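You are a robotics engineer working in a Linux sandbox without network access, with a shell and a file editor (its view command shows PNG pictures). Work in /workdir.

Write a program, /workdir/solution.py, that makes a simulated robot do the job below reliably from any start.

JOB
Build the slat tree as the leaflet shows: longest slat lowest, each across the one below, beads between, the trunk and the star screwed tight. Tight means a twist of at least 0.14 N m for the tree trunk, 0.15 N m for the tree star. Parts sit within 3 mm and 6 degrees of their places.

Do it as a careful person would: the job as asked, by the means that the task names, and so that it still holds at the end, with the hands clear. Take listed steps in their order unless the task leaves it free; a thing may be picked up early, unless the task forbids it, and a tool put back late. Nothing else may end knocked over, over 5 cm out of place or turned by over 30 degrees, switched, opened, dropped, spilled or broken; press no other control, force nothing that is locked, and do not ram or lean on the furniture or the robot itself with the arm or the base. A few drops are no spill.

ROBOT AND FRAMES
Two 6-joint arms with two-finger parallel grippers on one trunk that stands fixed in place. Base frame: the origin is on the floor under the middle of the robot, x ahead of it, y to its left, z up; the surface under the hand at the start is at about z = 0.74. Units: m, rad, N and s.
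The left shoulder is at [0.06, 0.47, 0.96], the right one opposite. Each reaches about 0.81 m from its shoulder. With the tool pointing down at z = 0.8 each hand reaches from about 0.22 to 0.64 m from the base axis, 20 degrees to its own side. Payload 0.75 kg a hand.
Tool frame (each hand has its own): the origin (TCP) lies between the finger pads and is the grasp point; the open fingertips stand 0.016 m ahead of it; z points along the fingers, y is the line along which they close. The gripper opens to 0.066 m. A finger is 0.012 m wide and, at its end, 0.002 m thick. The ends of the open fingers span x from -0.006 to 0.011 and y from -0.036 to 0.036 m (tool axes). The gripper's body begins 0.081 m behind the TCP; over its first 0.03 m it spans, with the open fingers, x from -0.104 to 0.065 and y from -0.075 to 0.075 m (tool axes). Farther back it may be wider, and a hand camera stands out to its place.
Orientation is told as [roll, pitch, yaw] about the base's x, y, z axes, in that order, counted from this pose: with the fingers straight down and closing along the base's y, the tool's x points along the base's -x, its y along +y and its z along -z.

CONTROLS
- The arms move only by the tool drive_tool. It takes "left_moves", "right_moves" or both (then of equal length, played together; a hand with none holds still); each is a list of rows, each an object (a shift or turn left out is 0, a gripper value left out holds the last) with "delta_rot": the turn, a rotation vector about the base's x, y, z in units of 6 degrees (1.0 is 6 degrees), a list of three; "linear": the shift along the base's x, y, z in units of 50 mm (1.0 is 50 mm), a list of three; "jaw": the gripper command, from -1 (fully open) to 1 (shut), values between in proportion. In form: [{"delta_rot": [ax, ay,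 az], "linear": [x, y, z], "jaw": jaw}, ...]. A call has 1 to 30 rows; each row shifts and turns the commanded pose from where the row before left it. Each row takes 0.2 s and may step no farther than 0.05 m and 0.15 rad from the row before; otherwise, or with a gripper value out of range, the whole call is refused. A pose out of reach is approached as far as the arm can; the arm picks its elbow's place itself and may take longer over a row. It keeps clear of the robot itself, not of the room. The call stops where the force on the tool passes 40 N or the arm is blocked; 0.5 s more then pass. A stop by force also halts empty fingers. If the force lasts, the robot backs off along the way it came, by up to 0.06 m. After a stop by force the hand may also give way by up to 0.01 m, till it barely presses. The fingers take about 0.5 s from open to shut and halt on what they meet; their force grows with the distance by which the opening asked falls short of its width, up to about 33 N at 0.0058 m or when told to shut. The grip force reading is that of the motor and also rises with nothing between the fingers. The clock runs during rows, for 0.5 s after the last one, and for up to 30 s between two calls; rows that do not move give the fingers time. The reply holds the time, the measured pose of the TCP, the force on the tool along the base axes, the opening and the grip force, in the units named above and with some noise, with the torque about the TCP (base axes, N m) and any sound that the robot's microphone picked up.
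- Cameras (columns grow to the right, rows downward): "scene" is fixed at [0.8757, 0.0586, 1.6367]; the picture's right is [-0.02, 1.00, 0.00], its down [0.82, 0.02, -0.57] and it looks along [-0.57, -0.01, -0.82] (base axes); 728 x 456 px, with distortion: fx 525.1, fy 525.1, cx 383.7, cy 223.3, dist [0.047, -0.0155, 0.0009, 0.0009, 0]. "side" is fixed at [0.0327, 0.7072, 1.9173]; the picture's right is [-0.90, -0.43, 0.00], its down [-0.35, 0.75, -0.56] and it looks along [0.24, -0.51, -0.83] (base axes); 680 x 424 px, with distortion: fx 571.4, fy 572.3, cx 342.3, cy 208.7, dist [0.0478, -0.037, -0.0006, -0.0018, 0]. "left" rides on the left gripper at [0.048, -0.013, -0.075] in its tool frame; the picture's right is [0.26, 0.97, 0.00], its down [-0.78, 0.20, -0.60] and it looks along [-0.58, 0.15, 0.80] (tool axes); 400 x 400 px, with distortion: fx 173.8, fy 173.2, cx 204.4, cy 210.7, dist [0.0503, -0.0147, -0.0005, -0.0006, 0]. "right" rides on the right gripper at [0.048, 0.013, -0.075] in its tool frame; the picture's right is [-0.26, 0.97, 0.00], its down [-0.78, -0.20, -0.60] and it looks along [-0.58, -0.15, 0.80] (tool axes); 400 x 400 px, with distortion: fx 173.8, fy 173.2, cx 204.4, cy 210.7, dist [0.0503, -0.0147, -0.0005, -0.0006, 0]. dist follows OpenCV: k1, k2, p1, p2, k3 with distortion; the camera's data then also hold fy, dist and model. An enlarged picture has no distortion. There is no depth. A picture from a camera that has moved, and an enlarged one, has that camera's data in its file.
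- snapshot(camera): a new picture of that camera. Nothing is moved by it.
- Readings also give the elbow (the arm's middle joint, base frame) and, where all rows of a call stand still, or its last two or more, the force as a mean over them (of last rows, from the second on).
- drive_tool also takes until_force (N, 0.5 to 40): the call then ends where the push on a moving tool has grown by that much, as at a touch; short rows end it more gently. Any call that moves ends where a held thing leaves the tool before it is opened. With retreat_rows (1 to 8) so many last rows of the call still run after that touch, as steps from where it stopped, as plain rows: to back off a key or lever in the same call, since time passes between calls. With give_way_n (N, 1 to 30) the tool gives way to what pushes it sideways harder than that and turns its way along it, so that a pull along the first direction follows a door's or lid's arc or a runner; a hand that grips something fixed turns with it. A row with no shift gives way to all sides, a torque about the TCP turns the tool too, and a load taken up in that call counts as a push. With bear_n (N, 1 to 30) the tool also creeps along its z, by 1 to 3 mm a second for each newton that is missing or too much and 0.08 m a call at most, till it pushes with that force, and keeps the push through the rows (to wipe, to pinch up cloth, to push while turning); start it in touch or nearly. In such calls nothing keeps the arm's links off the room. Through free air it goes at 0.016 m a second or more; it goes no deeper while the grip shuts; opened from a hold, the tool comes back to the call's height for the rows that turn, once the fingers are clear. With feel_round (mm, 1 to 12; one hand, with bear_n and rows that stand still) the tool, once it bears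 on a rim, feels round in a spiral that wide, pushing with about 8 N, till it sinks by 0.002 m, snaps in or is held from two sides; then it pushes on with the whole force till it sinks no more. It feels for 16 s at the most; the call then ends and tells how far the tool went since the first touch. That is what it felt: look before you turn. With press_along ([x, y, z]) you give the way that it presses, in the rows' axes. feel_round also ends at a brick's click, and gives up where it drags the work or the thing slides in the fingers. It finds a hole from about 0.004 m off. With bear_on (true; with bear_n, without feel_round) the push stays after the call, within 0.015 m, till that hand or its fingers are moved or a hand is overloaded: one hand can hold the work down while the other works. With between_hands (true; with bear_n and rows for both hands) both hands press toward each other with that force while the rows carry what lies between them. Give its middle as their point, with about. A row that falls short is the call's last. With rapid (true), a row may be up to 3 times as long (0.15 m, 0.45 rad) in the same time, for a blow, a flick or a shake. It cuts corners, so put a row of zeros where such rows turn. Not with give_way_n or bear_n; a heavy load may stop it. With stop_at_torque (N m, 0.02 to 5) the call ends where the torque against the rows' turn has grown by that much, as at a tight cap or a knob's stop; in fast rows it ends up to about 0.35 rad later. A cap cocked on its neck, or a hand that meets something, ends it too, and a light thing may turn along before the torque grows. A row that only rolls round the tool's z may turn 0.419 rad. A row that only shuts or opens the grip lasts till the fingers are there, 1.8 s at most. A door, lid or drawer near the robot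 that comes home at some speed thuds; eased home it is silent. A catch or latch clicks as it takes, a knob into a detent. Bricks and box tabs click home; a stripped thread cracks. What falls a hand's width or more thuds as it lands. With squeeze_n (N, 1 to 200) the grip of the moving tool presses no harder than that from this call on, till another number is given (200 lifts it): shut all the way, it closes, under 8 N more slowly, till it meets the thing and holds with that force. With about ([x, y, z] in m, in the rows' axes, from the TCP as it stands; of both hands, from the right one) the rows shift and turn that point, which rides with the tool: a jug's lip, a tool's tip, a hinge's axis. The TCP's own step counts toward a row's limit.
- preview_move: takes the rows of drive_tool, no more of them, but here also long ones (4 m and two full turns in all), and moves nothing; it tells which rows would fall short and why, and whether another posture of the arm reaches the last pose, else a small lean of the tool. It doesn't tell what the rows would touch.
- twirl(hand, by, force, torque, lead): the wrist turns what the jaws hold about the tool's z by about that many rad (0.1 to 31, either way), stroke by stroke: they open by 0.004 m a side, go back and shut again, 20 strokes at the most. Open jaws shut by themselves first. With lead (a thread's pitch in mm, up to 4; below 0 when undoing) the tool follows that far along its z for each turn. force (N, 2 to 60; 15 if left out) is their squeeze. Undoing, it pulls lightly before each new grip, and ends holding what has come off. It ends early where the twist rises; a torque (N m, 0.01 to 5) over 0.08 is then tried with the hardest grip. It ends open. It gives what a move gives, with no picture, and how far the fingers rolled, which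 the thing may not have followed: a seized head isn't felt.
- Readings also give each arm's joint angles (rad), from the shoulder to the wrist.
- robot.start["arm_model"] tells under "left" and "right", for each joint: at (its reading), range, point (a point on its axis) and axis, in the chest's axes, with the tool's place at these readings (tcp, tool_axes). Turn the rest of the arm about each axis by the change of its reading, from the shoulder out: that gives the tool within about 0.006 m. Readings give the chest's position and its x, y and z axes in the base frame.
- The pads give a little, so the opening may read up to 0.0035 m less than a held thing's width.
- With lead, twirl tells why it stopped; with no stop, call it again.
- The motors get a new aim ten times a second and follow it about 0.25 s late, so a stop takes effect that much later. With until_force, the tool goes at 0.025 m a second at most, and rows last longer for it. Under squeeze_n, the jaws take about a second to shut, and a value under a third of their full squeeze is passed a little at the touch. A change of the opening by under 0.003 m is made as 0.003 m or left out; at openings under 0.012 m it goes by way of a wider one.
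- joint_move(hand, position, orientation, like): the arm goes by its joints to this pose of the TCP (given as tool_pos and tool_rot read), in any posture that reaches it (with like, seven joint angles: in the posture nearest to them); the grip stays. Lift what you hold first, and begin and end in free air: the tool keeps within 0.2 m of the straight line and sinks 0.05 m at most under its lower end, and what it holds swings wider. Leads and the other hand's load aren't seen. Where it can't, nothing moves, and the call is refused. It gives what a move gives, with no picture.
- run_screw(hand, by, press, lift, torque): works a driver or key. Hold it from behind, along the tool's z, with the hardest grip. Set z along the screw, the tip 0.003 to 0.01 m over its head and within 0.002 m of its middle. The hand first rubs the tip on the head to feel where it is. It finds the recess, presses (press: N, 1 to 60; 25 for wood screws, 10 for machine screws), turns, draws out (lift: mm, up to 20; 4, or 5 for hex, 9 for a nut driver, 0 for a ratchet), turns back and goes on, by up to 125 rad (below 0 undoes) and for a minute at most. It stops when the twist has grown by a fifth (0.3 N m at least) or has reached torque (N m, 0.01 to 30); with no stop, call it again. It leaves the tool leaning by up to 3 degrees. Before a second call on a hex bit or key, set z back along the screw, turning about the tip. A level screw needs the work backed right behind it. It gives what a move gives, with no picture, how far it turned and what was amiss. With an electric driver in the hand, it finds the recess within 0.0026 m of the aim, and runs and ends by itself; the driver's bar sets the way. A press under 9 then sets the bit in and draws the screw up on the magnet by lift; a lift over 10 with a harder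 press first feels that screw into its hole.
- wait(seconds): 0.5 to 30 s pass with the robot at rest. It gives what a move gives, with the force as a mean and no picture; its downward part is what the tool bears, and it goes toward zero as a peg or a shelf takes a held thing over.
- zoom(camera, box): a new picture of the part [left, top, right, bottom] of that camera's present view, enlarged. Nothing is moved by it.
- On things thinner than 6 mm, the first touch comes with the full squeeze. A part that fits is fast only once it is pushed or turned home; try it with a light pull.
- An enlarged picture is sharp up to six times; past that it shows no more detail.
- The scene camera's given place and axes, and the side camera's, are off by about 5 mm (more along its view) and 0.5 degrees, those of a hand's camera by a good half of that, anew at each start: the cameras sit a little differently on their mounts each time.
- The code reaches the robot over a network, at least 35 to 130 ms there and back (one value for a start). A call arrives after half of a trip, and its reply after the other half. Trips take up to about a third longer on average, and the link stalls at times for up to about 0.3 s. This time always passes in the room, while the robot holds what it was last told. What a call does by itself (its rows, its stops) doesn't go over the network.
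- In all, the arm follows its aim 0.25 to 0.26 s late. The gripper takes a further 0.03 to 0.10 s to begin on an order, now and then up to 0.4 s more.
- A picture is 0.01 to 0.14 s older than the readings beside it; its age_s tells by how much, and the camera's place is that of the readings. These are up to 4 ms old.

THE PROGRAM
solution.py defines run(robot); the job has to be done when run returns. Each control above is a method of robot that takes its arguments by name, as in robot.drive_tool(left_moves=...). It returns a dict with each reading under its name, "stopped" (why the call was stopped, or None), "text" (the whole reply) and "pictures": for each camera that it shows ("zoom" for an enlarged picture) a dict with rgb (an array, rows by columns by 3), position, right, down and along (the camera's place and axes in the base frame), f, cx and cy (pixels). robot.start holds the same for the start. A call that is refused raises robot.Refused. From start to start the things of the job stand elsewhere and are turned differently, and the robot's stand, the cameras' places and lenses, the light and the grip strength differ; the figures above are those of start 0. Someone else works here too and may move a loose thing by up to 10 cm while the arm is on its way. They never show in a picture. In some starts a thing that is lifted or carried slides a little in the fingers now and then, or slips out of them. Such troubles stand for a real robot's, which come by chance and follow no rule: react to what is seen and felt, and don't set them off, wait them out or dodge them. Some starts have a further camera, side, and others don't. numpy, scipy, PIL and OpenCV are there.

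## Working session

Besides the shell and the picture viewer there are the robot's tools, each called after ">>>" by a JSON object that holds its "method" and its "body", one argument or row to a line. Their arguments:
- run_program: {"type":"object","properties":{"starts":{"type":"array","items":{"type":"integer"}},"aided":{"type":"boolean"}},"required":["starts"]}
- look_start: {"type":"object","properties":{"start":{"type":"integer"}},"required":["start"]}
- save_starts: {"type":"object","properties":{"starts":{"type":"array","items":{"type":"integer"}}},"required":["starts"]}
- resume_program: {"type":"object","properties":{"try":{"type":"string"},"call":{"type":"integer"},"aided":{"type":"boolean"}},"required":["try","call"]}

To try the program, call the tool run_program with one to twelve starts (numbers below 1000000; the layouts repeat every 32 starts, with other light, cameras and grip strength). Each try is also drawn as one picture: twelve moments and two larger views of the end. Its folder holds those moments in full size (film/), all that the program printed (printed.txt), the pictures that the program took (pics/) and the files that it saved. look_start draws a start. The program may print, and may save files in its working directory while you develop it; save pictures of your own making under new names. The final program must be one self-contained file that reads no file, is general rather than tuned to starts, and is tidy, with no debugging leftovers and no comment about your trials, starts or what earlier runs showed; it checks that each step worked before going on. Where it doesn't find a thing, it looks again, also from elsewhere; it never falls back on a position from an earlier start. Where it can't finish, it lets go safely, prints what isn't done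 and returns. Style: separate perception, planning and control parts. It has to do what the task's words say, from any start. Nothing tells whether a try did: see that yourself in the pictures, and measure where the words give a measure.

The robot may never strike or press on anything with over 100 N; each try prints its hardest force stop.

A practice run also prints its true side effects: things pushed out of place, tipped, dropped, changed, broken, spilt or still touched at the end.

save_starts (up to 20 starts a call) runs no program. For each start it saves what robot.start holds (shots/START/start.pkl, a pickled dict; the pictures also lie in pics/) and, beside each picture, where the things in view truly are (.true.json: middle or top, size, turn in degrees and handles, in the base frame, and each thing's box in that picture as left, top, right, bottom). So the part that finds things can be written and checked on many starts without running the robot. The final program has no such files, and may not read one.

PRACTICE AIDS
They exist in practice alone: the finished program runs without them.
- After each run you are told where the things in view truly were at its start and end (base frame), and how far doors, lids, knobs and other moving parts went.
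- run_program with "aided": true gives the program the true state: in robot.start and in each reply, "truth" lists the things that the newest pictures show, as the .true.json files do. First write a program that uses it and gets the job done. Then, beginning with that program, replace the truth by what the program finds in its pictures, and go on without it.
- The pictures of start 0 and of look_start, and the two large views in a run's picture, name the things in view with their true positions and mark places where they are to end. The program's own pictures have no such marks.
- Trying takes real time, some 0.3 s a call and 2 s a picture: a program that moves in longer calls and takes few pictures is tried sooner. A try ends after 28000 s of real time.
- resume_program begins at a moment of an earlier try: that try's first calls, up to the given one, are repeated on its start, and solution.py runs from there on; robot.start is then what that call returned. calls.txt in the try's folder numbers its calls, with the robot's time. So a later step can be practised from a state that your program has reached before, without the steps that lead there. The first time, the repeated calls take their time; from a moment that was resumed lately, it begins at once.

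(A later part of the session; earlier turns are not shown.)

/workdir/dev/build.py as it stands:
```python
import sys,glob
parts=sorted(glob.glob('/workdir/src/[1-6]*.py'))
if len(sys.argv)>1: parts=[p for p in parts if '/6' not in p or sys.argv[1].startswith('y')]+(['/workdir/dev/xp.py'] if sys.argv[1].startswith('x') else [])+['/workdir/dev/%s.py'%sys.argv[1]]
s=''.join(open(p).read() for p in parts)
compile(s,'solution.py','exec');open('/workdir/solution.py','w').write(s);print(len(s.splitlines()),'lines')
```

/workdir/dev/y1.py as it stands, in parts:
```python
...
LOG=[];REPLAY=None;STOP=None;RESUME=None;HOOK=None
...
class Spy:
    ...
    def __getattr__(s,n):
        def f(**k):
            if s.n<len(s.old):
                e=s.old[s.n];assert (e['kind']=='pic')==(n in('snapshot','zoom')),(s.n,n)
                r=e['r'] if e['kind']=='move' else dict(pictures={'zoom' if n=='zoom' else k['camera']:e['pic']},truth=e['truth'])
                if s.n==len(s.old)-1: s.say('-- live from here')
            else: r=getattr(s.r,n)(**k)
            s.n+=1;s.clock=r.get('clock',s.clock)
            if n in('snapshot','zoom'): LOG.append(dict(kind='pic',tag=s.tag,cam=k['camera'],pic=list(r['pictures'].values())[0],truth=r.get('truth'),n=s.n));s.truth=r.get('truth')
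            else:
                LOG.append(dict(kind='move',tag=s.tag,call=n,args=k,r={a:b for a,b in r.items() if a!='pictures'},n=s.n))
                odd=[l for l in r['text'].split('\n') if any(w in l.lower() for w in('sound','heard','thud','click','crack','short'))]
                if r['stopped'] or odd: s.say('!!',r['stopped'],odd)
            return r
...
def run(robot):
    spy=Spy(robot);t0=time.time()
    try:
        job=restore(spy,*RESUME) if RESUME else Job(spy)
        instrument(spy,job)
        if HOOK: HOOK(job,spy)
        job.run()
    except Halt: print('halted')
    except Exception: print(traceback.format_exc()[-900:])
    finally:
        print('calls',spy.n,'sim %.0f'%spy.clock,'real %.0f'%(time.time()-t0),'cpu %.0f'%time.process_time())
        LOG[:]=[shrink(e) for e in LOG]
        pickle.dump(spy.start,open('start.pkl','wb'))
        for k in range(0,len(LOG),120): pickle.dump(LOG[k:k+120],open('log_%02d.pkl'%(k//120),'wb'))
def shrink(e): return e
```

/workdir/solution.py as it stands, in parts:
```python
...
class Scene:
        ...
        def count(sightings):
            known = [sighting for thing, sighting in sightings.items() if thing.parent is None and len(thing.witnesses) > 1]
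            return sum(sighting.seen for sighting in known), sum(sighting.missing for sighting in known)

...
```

>>> {"method": "run_program", "body": {
  "starts": [287,288,289,290,291,292,293,294,295,296,297,298],
  "aided": true
}}

```text
start 287: the program ran to its end; ended at 1524 s after 971 calls; force stops 0; side effects: none; picture: runs/054_start287/film.png
truly, at the start (base frame, m): cast stone base middle [0.565, 0.026, 0.758], turned -152.0 degrees; tree slat middle [0.519, 0.272, 0.745], turned -84.0 degrees; barrel bead middle [0.41, 0.034, 0.747], turned 159.0 degrees; tree slat middle [0.696, 0.229, 0.745], turned -76.0 degrees; barrel bead middle [0.533, -0.141, 0.747], turned 177.0 degrees; tree slat middle [0.383, 0.231, 0.745], turned -87.0 degrees; barrel bead middle [0.507, -0.092, 0.747], turned -171.0 degrees; tree slat middle [0.621, 0.273, 0.745], turned -92.0 degrees; barrel bead middle [0.517, -0.23, 0.747], turned -146.0 degrees; tree slat middle [0.459, 0.247, 0.745], turned -92.0 degrees; barrel bead middle [0.474, -0.24, 0.747], turned 178.0 degrees; tree slat middle [0.574, 0.282, 0.745], turned -94.0 degrees; tree trunk middle [0.642, -0.115, 0.838], turned 179.0 degrees; tree star middle [0.641, -0.195, 0.781], turned -91.0 degrees; ring quarter middle [0.426, -0.385, 0.749], turned -92.0 degrees; trunk holder middle [0.642, -0.155, 0.748], turned -91.0 degrees
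truly, at the end (base frame, m): cast stone base middle [0.401, -0.089, 0.758], turned -173.0 degrees; tree slat middle [0.401, -0.089, 0.805], turned -118.0 degrees; barrel bead middle [0.401, -0.089, 0.844], turned -150.0 degrees; tree slat middle [0.401, -0.089, 0.831], turned -29.0 degrees; barrel bead middle [0.401, -0.089, 0.921], turned -169.0 degrees; tree slat middle [0.401, -0.089, 0.857], turned 63.0 degrees; barrel bead middle [0.401, -0.089, 0.818], turned -156.0 degrees; tree slat middle [0.401, -0.089, 0.882], turned -27.0 degrees; barrel bead middle [0.401, -0.089, 0.895], turned -140.0 degrees; tree slat middle [0.401, -0.089, 0.908], turned 62.0 degrees; barrel bead middle [0.401, -0.089, 0.869], turned -162.0 degrees; tree slat middle [0.401, -0.089, 0.934], turned -27.0 degrees; tree trunk middle [0.401, -0.089, 0.858], turned -151.0 degrees; tree star middle [0.401, -0.089, 0.973], turned -47.0 degrees; ring quarter middle [0.426, -0.385, 0.749], turned -92.0 degrees; ring quarter middle [0.531, -0.385, 0.749], turned -88.0 degrees
The tree is built.
calls 971 sim 1518 real 2466 cpu 176

start 288: the program ran to its end; ended at 1372 s after 903 calls; force stops 0; side effects: none; picture: runs/054_start288/film.png
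truly, at the start (base frame, m): cast stone base middle [0.321, 0.051, 0.758], turned -18.0 degrees; tree slat middle [0.409, 0.259, 0.745], turned -92.0 degrees; barrel bead middle [0.447, 0.049, 0.747], turned 112.0 degrees; tree slat middle [0.596, 0.254, 0.745], turned -97.0 degrees; barrel bead middle [0.337, -0.078, 0.747], turned 45.0 degrees; tree slat middle [0.293, 0.213, 0.745], turned -88.0 degrees; barrel bead middle [0.305, -0.151, 0.747], turned 150.0 degrees; tree slat middle [0.53, 0.166, 0.745], turned -81.0 degrees; barrel bead middle [0.438, -0.248, 0.747], turned -175.0 degrees; tree slat middle [0.358, 0.183, 0.745], turned -94.0 degrees; barrel bead middle [0.396, -0.268, 0.747], turned -148.0 degrees; tree slat middle [0.47, 0.27, 0.745], turned -71.0 degrees; tree trunk middle [0.513, -0.091, 0.838], turned 170.0 degrees; tree star middle [0.5, -0.17, 0.781], turned -100.0 degrees; trunk holder middle [0.507, -0.131, 0.748], turned -100.0 degrees; leaflet middle [0.733, 0.051, 0.873], turned -89.0 degrees
truly, at the end (base frame, m): cast stone base middle [0.34, -0.035, 0.758], turned -20.0 degrees; tree slat middle [0.34, -0.035, 0.805], turned 140.0 degrees; barrel bead middle [0.34, -0.036, 0.844], turned 123.0 degrees; tree slat middle [0.34, -0.036, 0.831], turned -130.0 degrees; barrel bead middle [0.339, -0.036, 0.921], turned 55.0 degrees; tree slat middle [0.34, -0.036, 0.857], turned 142.0 degrees; barrel bead middle [0.34, -0.035, 0.818], turned 127.0 degrees; tree slat middle [0.34, -0.036, 0.882], turned -127.0 degrees; barrel bead middle [0.34, -0.036, 0.869], turned -168.0 degrees; tree slat middle [0.34, -0.036, 0.908], turned 141.0 degrees; barrel bead middle [0.34, -0.036, 0.895], turned -139.0 degrees; tree slat middle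 [0.339, -0.035, 0.934], turned 51.0 degrees; tree trunk middle [0.34, -0.035, 0.858], turned -160.0 degrees; tree star middle [0.34, -0.035, 0.973], turned -18.0 degrees; ring quarter middle [0.326, -0.385, 0.749], turned -92.0 degrees; ring quarter middle [0.431, -0.385, 0.749], turned -88.0 degrees
The tree is built.
calls 903 sim 1366 real 2261 cpu 151

start 289: the program ran to its end; ended at 1674 s after 1045 calls; force stops 0; side effects: none; picture: runs/054_start289/film.png
truly, at the start (base frame, m): cast stone base middle [0.48, -0.001, 0.758], turned -13.0 degrees; tree slat middle [0.366, 0.242, 0.745], turned -88.0 degrees; barrel bead middle [0.322, -0.067, 0.747], turned -98.0 degrees; tree slat middle [0.535, 0.252, 0.745], turned -98.0 degrees; barrel bead middle [0.389, -0.077, 0.747], turned 170.0 degrees; tree slat middle [0.258, 0.13, 0.745], turned -90.0 degrees; barrel bead middle [0.428, -0.242, 0.747], turned -169.0 degrees; tree slat middle [0.466, 0.242, 0.745], turned -88.0 degrees; barrel bead middle [0.332, -0.129, 0.747], turned -171.0 degrees; tree slat middle [0.289, 0.291, 0.745], turned -61.0 degrees; barrel bead middle [0.353, -0.201, 0.747], turned -115.0 degrees; tree slat middle [0.413, 0.223, 0.745], turned -98.0 degrees; tree trunk middle [0.501, -0.162, 0.838], turned -175.0 degrees; tree star middle [0.507, -0.241, 0.781], turned -85.0 degrees; trunk holder middle [0.504, -0.201, 0.748], turned -85.0 degrees; ring quarter middle [0.276, -0.385, 0.749], turned -92.0 degrees
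truly, at the end (base frame, m): cast stone base middle [0.379, -0.076, 0.758], turned -34.0 degrees; tree slat middle [0.379, -0.075, 0.805], turned 163.0 degrees; barrel bead middle [0.38, -0.076, 0.869], turned -168.0 degrees; tree slat middle [0.38, -0.076, 0.831], turned -108.0 degrees; barrel bead middle [0.379, -0.076, 0.895], turned -149.0 degrees; tree slat middle [0.38, -0.076, 0.857], turned 164.0 degrees; barrel bead middle [0.379, -0.075, 0.844], turned 178.0 degrees; tree slat middle [0.38, -0.076, 0.882], turned 74.0 degrees; barrel bead middle [0.379, -0.076, 0.921], turned -136.0 degrees; tree slat middle [0.379, -0.076, 0.908], turned 163.0 degrees; barrel bead middle [0.38, -0.076, 0.818], turned -139.0 degrees; tree slat middle [0.379, -0.076, 0.934], turned 73.0 degrees; tree trunk middle [0.379, -0.076, 0.858], turned -164.0 degrees; tree star middle [0.379, -0.076, 0.973], turned -27.0 degrees; ring quarter middle [0.276, -0.385, 0.749], turned -92.0 degrees; ring quarter middle [0.381, -0.385, 0.749], turned -88.0 degrees
To set the base within reach: the bead is not where it was
The tree is built.
calls 1045 sim 1669 real 2623 cpu 176

start 290: the program did not end by itself; ended at 1460 s after 915 calls; force stops 0; side effects: wj tree base is still touched; wj star is still touched; picture: runs/054_start290/film.png
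truly, at the start (base frame, m): cast stone base middle [0.414, -0.03, 0.758], turned -77.0 degrees; tree slat middle [0.31, 0.209, 0.745], turned -91.0 degrees; barrel bead middle [0.221, -0.105, 0.747], turned 161.0 degrees; tree slat middle [0.51, 0.198, 0.745], turned -87.0 degrees; barrel bead middle [0.274, -0.142, 0.747], turned -155.0 degrees; tree slat middle [0.19, 0.157, 0.745], turned -92.0 degrees; barrel bead middle [0.373, -0.269, 0.747], turned 34.0 degrees; tree slat middle [0.421, 0.24, 0.745], turned -96.0 degrees; barrel bead middle [0.33, -0.148, 0.747], turned -151.0 degrees; tree slat middle [0.238, 0.198, 0.745], turned -85.0 degrees; barrel bead middle [0.242, -0.227, 0.747], turned -97.0 degrees; tree slat middle [0.398, 0.106, 0.745], turned -120.0 degrees; tree trunk middle [0.446, -0.194, 0.838], turned -160.0 degrees; tree star middle [0.474, -0.269, 0.781], turned -70.0 degrees; trunk holder middle [0.46, -0.232, 0.748], turned -70.0 degrees; leaflet middle [0.654, 0.085, 0.873], turned -87.0 degrees
truly, at the end (base frame, m): cast stone base middle [0.339, -0.042, 0.759], turned -63.0 degrees; tree slat middle [0.339, -0.041, 0.805], turned 141.0 degrees; barrel bead middle [0.339, -0.041, 0.87], turned -146.0 degrees; tree slat middle [0.339, -0.041, 0.831], turned -129.0 degrees; barrel bead middle [0.339, -0.042, 0.844], turned 168.0 degrees; tree slat middle [0.339, -0.041, 0.857], turned 141.0 degrees; barrel bead middle [0.34, -0.041, 0.922], turned 61.0 degrees; tree slat middle [0.34, -0.041, 0.883], turned 51.0 degrees; barrel bead middle [0.339, -0.041, 0.818], turned -129.0 degrees; tree slat middle [0.34, -0.041, 0.909], turned 141.0 degrees; barrel bead middle [0.339, -0.041, 0.896], turned -159.0 degrees; tree slat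 middle [0.339, -0.041, 0.935], turned -131.0 degrees; tree trunk middle [0.34, -0.041, 0.858], turned 15.0 degrees; tree star middle [0.34, -0.041, 0.974], turned -81.0 degrees; trunk holder middle [0.46, -0.232, 0.748], turned -69.0 degrees; leaflet middle [0.654, 0.085, 0.873], turned -87.0 degrees
To thread slat 3: the slat was out of reach

start 291: the program ran to its end; ended at 1481 s after 921 calls; force stops 0; side effects: none; picture: runs/054_start291/film.png
truly, at the start (base frame, m): cast stone base middle [0.437, 0.06, 0.758], turned -148.0 degrees; tree slat middle [0.413, 0.256, 0.745], turned -92.0 degrees; barrel bead middle [0.406, -0.038, 0.747], turned -168.0 degrees; tree slat middle [0.595, 0.14, 0.745], turned -104.0 degrees; barrel bead middle [0.29, -0.062, 0.747], turned 147.0 degrees; tree slat middle [0.278, 0.199, 0.745], turned -100.0 degrees; barrel bead middle [0.467, -0.058, 0.747], turned 175.0 degrees; tree slat middle [0.53, 0.25, 0.745], turned -91.0 degrees; barrel bead middle [0.426, -0.112, 0.747], turned 146.0 degrees; tree slat middle [0.339, 0.256, 0.745], turned -87.0 degrees; barrel bead middle [0.46, -0.241, 0.747], turned -53.0 degrees; tree slat middle [0.472, 0.247, 0.745], turned -59.0 degrees; tree trunk middle [0.556, -0.157, 0.838], turned 178.0 degrees; tree star middle [0.553, -0.237, 0.781], turned -92.0 degrees; trunk holder middle [0.554, -0.197, 0.748], turned -92.0 degrees; ring quarter middle [0.326, -0.385, 0.749], turned -92.0 degrees
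truly, at the end (base frame, m): cast stone base middle [0.322, -0.029, 0.758], turned -168.0 degrees; tree slat middle [0.323, -0.03, 0.805], turned 138.0 degrees; barrel bead middle [0.322, -0.03, 0.921], turned 167.0 degrees; tree slat middle [0.322, -0.03, 0.831], turned -131.0 degrees; barrel bead middle [0.322, -0.03, 0.895], turned 115.0 degrees; tree slat middle [0.322, -0.03, 0.856], turned 139.0 degrees; barrel bead middle [0.322, -0.03, 0.844], turned 168.0 degrees; tree slat middle [0.322, -0.03, 0.882], turned 48.0 degrees; barrel bead middle [0.322, -0.03, 0.818], turned 103.0 degrees; tree slat middle [0.322, -0.03, 0.908], turned 136.0 degrees; barrel bead middle [0.322, -0.03, 0.869], turned -3.0 degrees; tree slat middle [0.322, -0.03, 0.934], turned 48.0 degrees; tree trunk middle [0.322, -0.029, 0.858], turned -153.0 degrees; tree star middle [0.322, -0.029, 0.973], turned -28.0 degrees; ring quarter middle [0.326, -0.385, 0.749], turned -92.0 degrees; ring quarter middle [0.431, -0.385, 0.749], turned -88.0 degrees
To thread bead 4: the bead is not where it was
The tree is built.
calls 921 sim 1476 real 2482 cpu 147

start 292: the program ran to its end; ended at 1598 s after 1012 calls; force stops 0; side effects: none; picture: runs/054_start292/film.png
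truly, at the start (base frame, m): cast stone base middle [0.308, -0.024, 0.758], turned -102.0 degrees; tree slat middle [0.408, 0.215, 0.745], turned -88.0 degrees; barrel bead middle [0.398, -0.036, 0.747], turned 55.0 degrees; tree slat middle [0.575, 0.282, 0.745], turned -88.0 degrees; barrel bead middle [0.443, -0.066, 0.747], turned 45.0 degrees; tree slat middle [0.285, 0.181, 0.745], turned -94.0 degrees; barrel bead middle [0.428, -0.111, 0.747], turned 146.0 degrees; tree slat middle [0.532, 0.273, 0.745], turned -91.0 degrees; barrel bead middle [0.395, -0.223, 0.747], turned -170.0 degrees; tree slat middle [0.337, 0.202, 0.745], turned -91.0 degrees; barrel bead middle [0.408, -0.163, 0.747], turned -161.0 degrees; tree slat middle [0.453, 0.259, 0.745], turned -91.0 degrees; tree trunk middle [0.519, -0.098, 0.838], turned -157.0 degrees; tree star middle [0.55, -0.171, 0.781], turned -67.0 degrees; trunk holder middle [0.535, -0.134, 0.748], turned -67.0 degrees; ring quarter middle [0.326, -0.385, 0.749], turned -92.0 degrees
truly, at the end (base frame, m): cast stone base middle [0.345, -0.067, 0.758], turned -100.0 degrees; tree slat middle [0.344, -0.067, 0.805], turned 149.0 degrees; barrel bead middle [0.345, -0.068, 0.869], turned -2.0 degrees; tree slat middle [0.345, -0.068, 0.831], turned -122.0 degrees; barrel bead middle [0.345, -0.067, 0.921], turned 47.0 degrees; tree slat middle [0.345, -0.068, 0.857], turned 148.0 degrees; barrel bead middle [0.345, -0.067, 0.895], turned 139.0 degrees; tree slat middle [0.345, -0.068, 0.882], turned -121.0 degrees; barrel bead middle [0.345, -0.068, 0.844], turned -164.0 degrees; tree slat middle [0.345, -0.067, 0.908], turned 149.0 degrees; barrel bead middle [0.345, -0.068, 0.818], turned -178.0 degrees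; tree slat middle [0.345, -0.067, 0.934], turned 59.0 degrees; tree trunk middle [0.345, -0.067, 0.858], turned -125.0 degrees; tree star middle [0.345, -0.067, 0.973], turned -18.0 degrees; ring quarter middle [0.326, -0.385, 0.749], turned -92.0 degrees; ring quarter middle [0.431, -0.385, 0.749], turned -88.0 degrees
The tree is built.
calls 1012 sim 1593 real 2574 cpu 164

start 293: the program ran to its end; ended at 1672 s after 1052 calls; force stops 0; side effects: none; picture: runs/054_start293/film.png
truly, at the start (base frame, m): cast stone base middle [0.391, 0.109, 0.758], turned 140.0 degrees; tree slat middle [0.369, 0.332, 0.745], turned -94.0 degrees; barrel bead middle [0.271, 0.012, 0.747], turned 168.0 degrees; tree slat middle [0.526, 0.356, 0.745], turned -86.0 degrees; barrel bead middle [0.395, -0.025, 0.747], turned -154.0 degrees; tree slat middle [0.253, 0.225, 0.745], turned -85.0 degrees; barrel bead middle [0.3, -0.066, 0.747], turned 156.0 degrees; tree slat middle [0.47, 0.363, 0.745], turned -86.0 degrees; barrel bead middle [0.334, -0.005, 0.747], turned -21.0 degrees; tree slat middle [0.311, 0.305, 0.745], turned -97.0 degrees; barrel bead middle [0.242, -0.097, 0.747], turned -148.0 degrees; tree slat middle [0.434, 0.233, 0.745], turned -115.0 degrees; tree trunk middle [0.493, -0.059, 0.838], turned 168.0 degrees; tree star middle [0.476, -0.138, 0.781], turned -102.0 degrees; trunk holder middle [0.484, -0.098, 0.748], turned -102.0 degrees; ring quarter middle [0.381, -0.285, 0.749], turned -88.0 degrees
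truly, at the end (base frame, m): cast stone base middle [0.34, -0.078, 0.758], turned 125.0 degrees; tree slat middle [0.341, -0.077, 0.805], turned 158.0 degrees; barrel bead middle [0.341, -0.077, 0.818], turned 178.0 degrees; tree slat middle [0.341, -0.078, 0.831], turned 68.0 degrees; barrel bead middle [0.341, -0.078, 0.895], turned -173.0 degrees; tree slat middle [0.341, -0.078, 0.856], turned 160.0 degrees; barrel bead middle [0.341, -0.077, 0.844], turned -140.0 degrees; tree slat middle [0.341, -0.077, 0.882], turned 70.0 degrees; barrel bead middle [0.341, -0.078, 0.869], turned -35.0 degrees; tree slat middle [0.341, -0.078, 0.908], turned 159.0 degrees; barrel bead middle [0.341, -0.078, 0.921], turned 69.0 degrees; tree slat middle [0.341, -0.078, 0.934], turned 68.0 degrees; tree trunk middle [0.34, -0.078, 0.858], turned 176.0 degrees; tree star middle [0.34, -0.078, 0.973], turned -13.0 degrees; ring quarter middle [0.488, -0.482, 0.749], turned -67.0 degrees; ring quarter middle [0.381, -0.285, 0.749], turned -88.0 degrees
The tree is built.
calls 1052 sim 1668 real 2682 cpu 177

start 294: the program ran to its end; ended at 1555 s after 968 calls; force stops 0; side effects: none; picture: runs/054_start294/film.png
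truly, at the start (base frame, m): cast stone base middle [0.409, 0.044, 0.758], turned -100.0 degrees; tree slat middle [0.369, 0.256, 0.745], turned -94.0 degrees; barrel bead middle [0.28, 0.02, 0.747], turned 147.0 degrees; tree slat middle [0.526, 0.269, 0.745], turned -92.0 degrees; barrel bead middle [0.384, -0.11, 0.747], turned 178.0 degrees; tree slat middle [0.228, 0.241, 0.745], turned -92.0 degrees; barrel bead middle [0.281, -0.128, 0.747], turned -151.0 degrees; tree slat middle [0.475, 0.239, 0.745], turned -90.0 degrees; barrel bead middle [0.365, -0.222, 0.747], turned 150.0 degrees; tree slat middle [0.294, 0.149, 0.745], turned -103.0 degrees; barrel bead middle [0.354, -0.266, 0.747], turned 144.0 degrees; tree slat middle [0.424, 0.257, 0.745], turned -81.0 degrees; tree trunk middle [0.442, -0.125, 0.838], turned -177.0 degrees; tree star middle [0.446, -0.205, 0.781], turned -87.0 degrees; trunk holder middle [0.444, -0.165, 0.748], turned -87.0 degrees; ring quarter middle [0.276, -0.385, 0.749], turned -92.0 degrees
truly, at the end (base frame, m): cast stone base middle [0.338, -0.04, 0.758], turned -118.0 degrees; tree slat middle [0.338, -0.04, 0.805], turned 139.0 degrees; barrel bead middle [0.338, -0.039, 0.921], turned -128.0 degrees; tree slat middle [0.338, -0.039, 0.831], turned -130.0 degrees; barrel bead middle [0.337, -0.04, 0.895], turned 75.0 degrees; tree slat middle [0.338, -0.039, 0.856], turned -41.0 degrees; barrel bead middle [0.338, -0.04, 0.818], turned 154.0 degrees; tree slat middle [0.338, -0.039, 0.882], turned 48.0 degrees; barrel bead middle [0.338, -0.039, 0.844], turned -153.0 degrees; tree slat middle [0.338, -0.039, 0.908], turned 138.0 degrees; barrel bead middle [0.337, -0.04, 0.869], turned 170.0 degrees;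 tree slat middle [0.338, -0.04, 0.934], turned 50.0 degrees; tree trunk middle [0.338, -0.04, 0.858], turned -28.0 degrees; tree star middle [0.338, -0.04, 0.973], turned -29.0 degrees; ring quarter middle [0.276, -0.385, 0.749], turned -92.0 degrees; ring quarter middle [0.381, -0.385, 0.749], turned -88.0 degrees
The tree is built.
calls 968 sim 1547 real 2596 cpu 188

start 295: the program ran to its end; ended at 1432 s after 929 calls; force stops 0; side effects: none; picture: runs/054_start295/film.png
truly, at the start (base frame, m): cast stone base middle [0.439, 0.083, 0.758], turned -100.0 degrees; tree slat middle [0.466, 0.25, 0.745], turned -89.0 degrees; barrel bead middle [0.477, -0.071, 0.747], turned -161.0 degrees; tree slat middle [0.652, 0.226, 0.745], turned -92.0 degrees; barrel bead middle [0.613, -0.008, 0.747], turned -44.0 degrees; tree slat middle [0.339, 0.239, 0.745], turned -87.0 degrees; barrel bead middle [0.456, -0.148, 0.747], turned -42.0 degrees; tree slat middle [0.575, 0.128, 0.745], turned -113.0 degrees; barrel bead middle [0.47, -0.217, 0.747], turned 165.0 degrees; tree slat middle [0.395, 0.236, 0.745], turned 75.0 degrees; barrel bead middle [0.33, -0.204, 0.747], turned 92.0 degrees; tree slat middle [0.549, 0.238, 0.745], turned -84.0 degrees; tree trunk middle [0.61, -0.127, 0.838], turned 158.0 degrees; tree star middle [0.58, -0.201, 0.781], turned -112.0 degrees; trunk holder middle [0.595, -0.164, 0.748], turned -112.0 degrees; ring quarter middle [0.376, -0.385, 0.749], turned -92.0 degrees
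truly, at the end (base frame, m): cast stone base middle [0.354, -0.05, 0.758], turned -113.0 degrees; tree slat middle [0.353, -0.051, 0.805], turned 152.0 degrees; barrel bead middle [0.353, -0.051, 0.818], turned 147.0 degrees; tree slat middle [0.353, -0.051, 0.831], turned -118.0 degrees; barrel bead middle [0.353, -0.05, 0.921], turned -13.0 degrees; tree slat middle [0.353, -0.051, 0.857], turned 154.0 degrees; barrel bead middle [0.353, -0.051, 0.844], turned -27.0 degrees; tree slat middle [0.353, -0.05, 0.882], turned -118.0 degrees; barrel bead middle [0.353, -0.05, 0.895], turned 168.0 degrees; tree slat middle [0.353, -0.05, 0.908], turned -30.0 degrees; barrel bead middle [0.353, -0.05, 0.869], turned 123.0 degrees; tree slat middle [0.353, -0.05, 0.934], turned -119.0 degrees; tree trunk middle [0.354, -0.05, 0.858], turned -167.0 degrees; tree star middle [0.354, -0.05, 0.973], turned -28.0 degrees; ring quarter middle [0.376, -0.385, 0.749], turned -92.0 degrees
The tree is built.
calls 929 sim 1424 real 2281 cpu 152

start 296: the program ran to its end; ended at 1404 s after 892 calls; force stops 0; side effects: none; picture: runs/054_start296/film.png
truly, at the start (base frame, m): cast stone base middle [0.399, -0.002, 0.758], turned -12.0 degrees; tree slat middle [0.357, 0.207, 0.745], turned -86.0 degrees; barrel bead middle [0.298, -0.037, 0.747], turned -57.0 degrees; tree slat middle [0.554, 0.145, 0.745], turned -88.0 degrees; barrel bead middle [0.438, -0.162, 0.747], turned -169.0 degrees; tree slat middle [0.258, 0.109, 0.745], turned 89.0 degrees; barrel bead middle [0.41, -0.261, 0.747], turned 173.0 degrees; tree slat middle [0.487, 0.132, 0.745], turned -93.0 degrees; barrel bead middle [0.249, -0.199, 0.747], turned 159.0 degrees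; tree slat middle [0.309, 0.2, 0.745], turned -87.0 degrees; barrel bead middle [0.397, -0.316, 0.747], turned -170.0 degrees; tree slat middle [0.427, 0.187, 0.745], turned -85.0 degrees; tree trunk middle [0.52, -0.07, 0.838], turned -175.0 degrees; tree star middle [0.527, -0.149, 0.781], turned -85.0 degrees; trunk holder middle [0.523, -0.11, 0.748], turned -85.0 degrees; ring quarter middle [0.381, -0.435, 0.749], turned -88.0 degrees
truly, at the end (base frame, m): cast stone base middle [0.363, -0.073, 0.758], turned -24.0 degrees; tree slat middle [0.363, -0.073, 0.805], turned 150.0 degrees; barrel bead middle [0.363, -0.072, 0.921], turned -141.0 degrees; tree slat middle [0.363, -0.072, 0.831], turned -119.0 degrees; barrel bead middle [0.363, -0.073, 0.818], turned 163.0 degrees; tree slat middle [0.363, -0.073, 0.857], turned -31.0 degrees; barrel bead middle [0.363, -0.073, 0.869], turned -154.0 degrees; tree slat middle [0.363, -0.073, 0.882], turned -120.0 degrees; barrel bead middle [0.363, -0.073, 0.844], turned 120.0 degrees; tree slat middle [0.363, -0.073, 0.908], turned 148.0 degrees; barrel bead middle [0.363, -0.073, 0.895], turned -151.0 degrees; tree slat middle [0.363, -0.073, 0.934], turned -121.0 degrees; tree trunk middle [0.363, -0.073, 0.858], turned -170.0 degrees; tree star middle [0.363, -0.073, 0.973], turned -23.0 degrees; ring quarter middle [0.381, -0.435, 0.749], turned -88.0 degrees; ring quarter middle [0.276, -0.435, 0.749], turned -92.0 degrees
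The tree is built.
calls 892 sim 1400 real 2507 cpu 149

start 297: the program ran to its end; ended at 1491 s after 957 calls; force stops 0; side effects: none; picture: runs/054_start297/film.png
truly, at the start (base frame, m): cast stone base middle [0.493, 0.083, 0.758], turned -164.0 degrees; tree slat middle [0.429, 0.275, 0.745], turned -89.0 degrees; barrel bead middle [0.347, -0.023, 0.747], turned -178.0 degrees; tree slat middle [0.594, 0.312, 0.745], turned -84.0 degrees; barrel bead middle [0.429, -0.039, 0.747], turned 167.0 degrees; tree slat middle [0.304, 0.296, 0.745], turned -83.0 degrees; barrel bead middle [0.286, -0.071, 0.747], turned -167.0 degrees; tree slat middle [0.529, 0.343, 0.745], turned -84.0 degrees; barrel bead middle [0.422, -0.179, 0.747], turned 160.0 degrees; tree slat middle [0.366, 0.268, 0.745], turned -79.0 degrees; barrel bead middle [0.329, -0.163, 0.747], turned 178.0 degrees; tree slat middle [0.472, 0.278, 0.745], turned -92.0 degrees; tree trunk middle [0.549, -0.064, 0.838], turned -178.0 degrees; tree star middle [0.552, -0.144, 0.781], turned -88.0 degrees; trunk holder middle [0.551, -0.104, 0.748], turned -88.0 degrees; ring quarter middle [0.326, -0.335, 0.749], turned -92.0 degrees
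truly, at the end (base frame, m): cast stone base middle [0.374, -0.06, 0.758], turned 180.0 degrees; tree slat middle [0.374, -0.06, 0.805], turned 160.0 degrees; barrel bead middle [0.374, -0.06, 0.921], turned -171.0 degrees; tree slat middle [0.374, -0.06, 0.831], turned -110.0 degrees; barrel bead middle [0.373, -0.06, 0.869], turned -172.0 degrees; tree slat middle [0.374, -0.06, 0.856], turned 158.0 degrees; barrel bead middle [0.374, -0.06, 0.895], turned -138.0 degrees; tree slat middle [0.374, -0.06, 0.882], turned 67.0 degrees; barrel bead middle [0.374, -0.06, 0.844], turned 176.0 degrees; tree slat middle [0.374, -0.06, 0.908], turned 156.0 degrees; barrel bead middle [0.374, -0.06, 0.818], turned -149.0 degrees; tree slat middle [0.374, -0.06, 0.934], turned 69.0 degrees; tree trunk middle [0.374, -0.06, 0.858], turned -161.0 degrees; tree star middle [0.374, -0.06, 0.973], turned 172.0 degrees; ring quarter middle [0.326, -0.335, 0.749], turned -92.0 degrees; ring quarter middle [0.431, -0.335, 0.749], turned -88.0 degrees
To set the base within reach: the bead is not where it was
The tree is built.
calls 957 sim 1487 real 2334 cpu 154

start 298: the program ran to its end; ended at 1608 s after 950 calls; force stops 0; side effects: none; picture: runs/054_start298/film.png
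truly, at the start (base frame, m): cast stone base middle [0.563, 0.094, 0.758], turned 129.0 degrees; tree slat middle [0.476, 0.279, 0.745], turned -92.0 degrees; barrel bead middle [0.349, 0.026, 0.747], turned -180.0 degrees; tree slat middle [0.637, 0.3, 0.745], turned -92.0 degrees; barrel bead middle [0.471, -0.051, 0.747], turned -38.0 degrees; tree slat middle [0.351, 0.227, 0.745], turned -89.0 degrees; barrel bead middle [0.466, -0.097, 0.747], turned -165.0 degrees; tree slat middle [0.594, 0.247, 0.745], turned -91.0 degrees; barrel bead middle [0.386, -0.084, 0.747], turned -169.0 degrees; tree slat middle [0.418, 0.227, 0.745], turned -98.0 degrees; barrel bead middle [0.356, -0.224, 0.747], turned 35.0 degrees; tree slat middle [0.539, 0.26, 0.745], turned -74.0 degrees; tree trunk middle [0.545, -0.048, 0.838], turned -168.0 degrees; tree star middle [0.562, -0.127, 0.781], turned -78.0 degrees; trunk holder middle [0.554, -0.088, 0.748], turned -78.0 degrees; ring quarter middle [0.376, -0.335, 0.749], turned -92.0 degrees
truly, at the end (base frame, m): cast stone base middle [0.36, -0.068, 0.758], turned 86.0 degrees; tree slat middle [0.36, -0.067, 0.805], turned 148.0 degrees; barrel bead middle [0.359, -0.068, 0.921], turned -179.0 degrees; tree slat middle [0.359, -0.068, 0.831], turned -121.0 degrees; barrel bead middle [0.359, -0.068, 0.895], turned -56.0 degrees; tree slat middle [0.359, -0.068, 0.856], turned 148.0 degrees; barrel bead middle [0.359, -0.068, 0.818], turned -135.0 degrees; tree slat middle [0.359, -0.068, 0.882], turned -123.0 degrees; barrel bead middle [0.359, -0.068, 0.869], turned -173.0 degrees; tree slat middle [0.36, -0.068, 0.908], turned 147.0 degrees; barrel bead middle [0.359, -0.068, 0.844], turned 20.0 degrees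; tree slat middle [0.359, -0.068, 0.934], turned -122.0 degrees; tree trunk middle [0.36, -0.068, 0.858], turned -168.0 degrees; tree star middle [0.36, -0.068, 0.973], turned 143.0 degrees; ring quarter middle [0.376, -0.335, 0.749], turned -92.0 degrees; ring quarter middle [0.481, -0.335, 0.749], turned -88.0 degrees
The tree is built.
calls 950 sim 1602 real 2648 cpu 145
```

```bash
cd /workdir; for d in runs/054_*; do case $d in *290) ;; *) rm -rf $d/pics;; esac; done; ls -la runs/054_start290 | grep -v state_ ; cat runs/054_start290/printed.txt; tail -5 runs/054_start290/calls.txt; tail -25 runs/054_start290/trace.txt | cut -c1-150; ls runs/054_start290/pics | wc -l; du -sh runs/054_start290/pics; free -m; df -h /workdir /tmp | cat
```

```text
total 9728
drwxr-xr-x   4 agent agent    4096 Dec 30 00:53 .
drwxr-xr-x 313 agent agent   12288 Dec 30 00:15 ..
-rw-r--r--   1 agent agent   19607 Jan  1  1970 calls.txt
drwxr-xr-x   2 agent agent    4096 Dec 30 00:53 film
-rw-r--r--   1 agent agent 1513607 Jan  1  1970 film.png
drwxr-xr-x   2 agent agent   24576 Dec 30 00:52 pics
-rw-r--r--   1 agent agent      44 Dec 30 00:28 printed.txt
-rw-r--r--   1 agent agent  153340 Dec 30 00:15 solution.py
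-rw-r--r--   1 agent agent   47546 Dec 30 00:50 trace.txt
To thread slat 3: the slat was out of reach
911 1459.7 s drive_tool
912 1459.9 s zoom
913 1460.0 s zoom
914 1460.1 s zoom
915 1460.3 s zoom
 890  1418   . scz 0.0mm 0.0deg ho9 ba7 sl9 sl9 be4? st7 tr0? sl9 sl9 sl8 sl7 be5? 1.1s
 890  1418   . siz 0.0mm 0.0deg ho9 ba9 sl9 sl9 be6 st8 tr9 sl9 sl7 sl9 sl9 be7 0.4s
 890  1418   measure_slats -0.3/-0.3 -0.2/0.1 -0.0/0.1 0.2/0.2 0.0/-0.2
 891  1423   press right [ -0.   0. -10.] lag [-0.9 -1.  -9.9] z 986.8
 892  1430   roll 3.14 False 0.02 q6 2.40
 893  1432   stroke (False, 0.02, 'q6 2.40', 'z 176.5')
 893  1432   regrip G(right star lean0 off0 c0.00) base 3.14
 895  1433    . ri 0.3mm 0.1deg ho9 ba7 sl9 st7 sl9 sl9 sl9 sl9 0.5s
 896  1436    roll -3.14 False -0.05 q6 -0.73
 897  1436    . ri 0.1mm 0.1deg ho9 ba8 sl9 sl8 st9 sl8 sl9 sl9 sl9 0.4s
 899  1439    holds (True, 0.0115)
 903  1439   . lez 0.0mm 0.0deg ho9 ba9 sl9 be9 be9 tr7 sl9 sl9 sl9 be9 0.3s
 903  1439   . riz 0.3mm 0.1deg ho9 ba9 sl9 st8 sl9 sl9 sl9 sl9 0.4s
 903  1439   . scz 0.0mm 0.0deg ho9 ba8 sl9 sl9 be3? st7 tr0? sl8 sl9 sl8 sl7 be7 0.7s
 903  1439   . siz 0.0mm 0.0deg ho9 ba9 sl9 sl9 be7 st8 tr7 sl9 sl7 sl9 sl9 be6 0.4s
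 903  1439   measure_slats -0.4/-0.4 -0.3/0.1 0.0/0.3 -0.0/-0.0 -1.1/-1.1
 904  1444   press right [ -0.   0. -10.] lag [-0.4 -0.4 -9.9] z 985.4
 905  1450   roll 3.14 False 0.05 q6 2.39
 906  1452   stroke (False, 0.03, 'q6 2.39', 'z 176.0')
 906  1452   regrip G(right star lean0 off0 c0.00) base 3.14
 908  1454    . ri 0.2mm 0.0deg ho9 ba8 sl9 st8 sl9 sl9 sl9 sl9 0.8s
 909  1458    roll -3.14 False -0.05 q6 -0.75
 910  1458    . ri 0.1mm 0.1deg ho9 ba9 sl9 sl5? st8 sl9 sl9 sl9 sl9 0.8s
 911  1460    holds (True, 0.0115)
 915  1460   . lez 0.0mm 0.0deg ho9 ba8 sl9 be9 be9 tr9 sl9 sl9 sl9 sl9 be9 0.3s
700
98M	runs/054_start290/pics
               total        used        free      shared  buff/cache   available
Mem:            3984         387        3093          13         751        3597
Swap:              0           0           0
Filesystem      Size  Used Avail Use% Mounted on
/dev/vda        252G   45G   37G  56% /
/dev/vda        252G   45G   37G  56% /
```

```bash
cd /workdir; python - <<'E'
p='dev/y1.py';s=open(p).read()
s=s.replace("""            s.n+=1;s.clock""","""            if len(LOG)>=80: flush(60)
            s.n+=1;s.clock""")
s=s.replace("""        LOG[:]=[shrink(e) for e in LOG]
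""","")
s=s.replace("""        for k in range(0,len(LOG),120): pickle.dump(LOG[k:k+120],open('log_%02d.pkl'%(k//120),'wb'))
def shrink(e): return e""","""        flush(len(LOG))
CHUNK=[0]
def flush(n):
    with open('log_%02d.pkl'%CHUNK[0],'wb') as f: pickle.dump(LOG[:n],f)
    CHUNK[0]+=1;del LOG[:n]""")
s=s.replace("'cpu %.0f'%time.process_time())","'cpu %.0f'%time.process_time(),'MB',__import__('resource').getrusage(0).ru_maxrss//1024)")
open(p,'w').write(s)
E
python dev/build.py y1; python -c "import ast;ast.parse(open('solution.py').read())"; rm -f runs/03[78]_*/log_*.pkl runs/04[1-3]_*/log_*.pkl; df -h . | tail -1; cat > dev/t.py <<'E'
import glob,re,sys
for f in sorted(glob.glob('/workdir/runs/%s_*/trace.txt'%sys.argv[1])):
    t=open(f).read()
    i=t.index(' thread right base');j=t.index('screw_trunk',i)
    print(f.split('/')[-2],re.findall(r"enter \((\w+), '\[(.*?)\]",t[i:j]),re.findall(r'REFIT trunk \S+ \S+',t[i:j]),'spins',t.count(' spin ('),'wrench',re.findall(r'wrench.*\n(?:.*\n)*?.*= (0\.\d\d)',t))
E
cp dev/t.py dev/tk2.py; python dev/tk2.py 054
```

```text
2945 lines
/dev/vda        252G   35G   47G  43% /
054_start287 [('True', ' 1.1  1.2 -5.8')] [] spins 6 wrench ['0.39', '0.33']
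054_start288 [('True', '-0.2 -0.4 -6.1')] ['REFIT trunk 5.0mm 0.4deg', 'REFIT trunk 0.3mm 0.2deg'] spins 5 wrench ['0.38', '0.45']
054_start289 [('True', '-0.5 -0.4 -6.3')] [] spins 10 wrench ['0.42', '0.36']
054_start290 [('True', '-0.1  1.1 -5.1')] [] spins 6 wrench ['0.31', '0.33']
054_start291 [('True', '-0.4 -0.4 -6.7')] [] spins 5 wrench ['0.35', '0.29']
054_start292 [('True', ' 0.1 -0.4 -4.5')] [] spins 5 wrench ['0.25', '0.21', '0.35', '0.32']
054_start293 [('True', '-0.2 -0.3 -7.1')] [] spins 6 wrench ['0.43', '0.32']
054_start294 [('True', ' 0.8 -0.1 -5.7')] [] spins 5 wrench ['0.27', '0.37', '0.42']
054_start295 [('True', ' 0.1  0.1 -5.6')] [] spins 5 wrench ['0.22', '0.28', '0.35']
054_start296 [('True', '-0.7 -0.8 -6.8')] ['REFIT trunk 1.3mm 0.2deg'] spins 5 wrench ['0.22', '0.37', '0.36']
054_start297 [('True', '-0.4 -0.3 -6.8')] [] spins 6 wrench ['0.37', '0.35']
054_start298 [('True', '-0.8 -0.4 -5.3')] [] spins 7 wrench ['0.29', '0.36']
```

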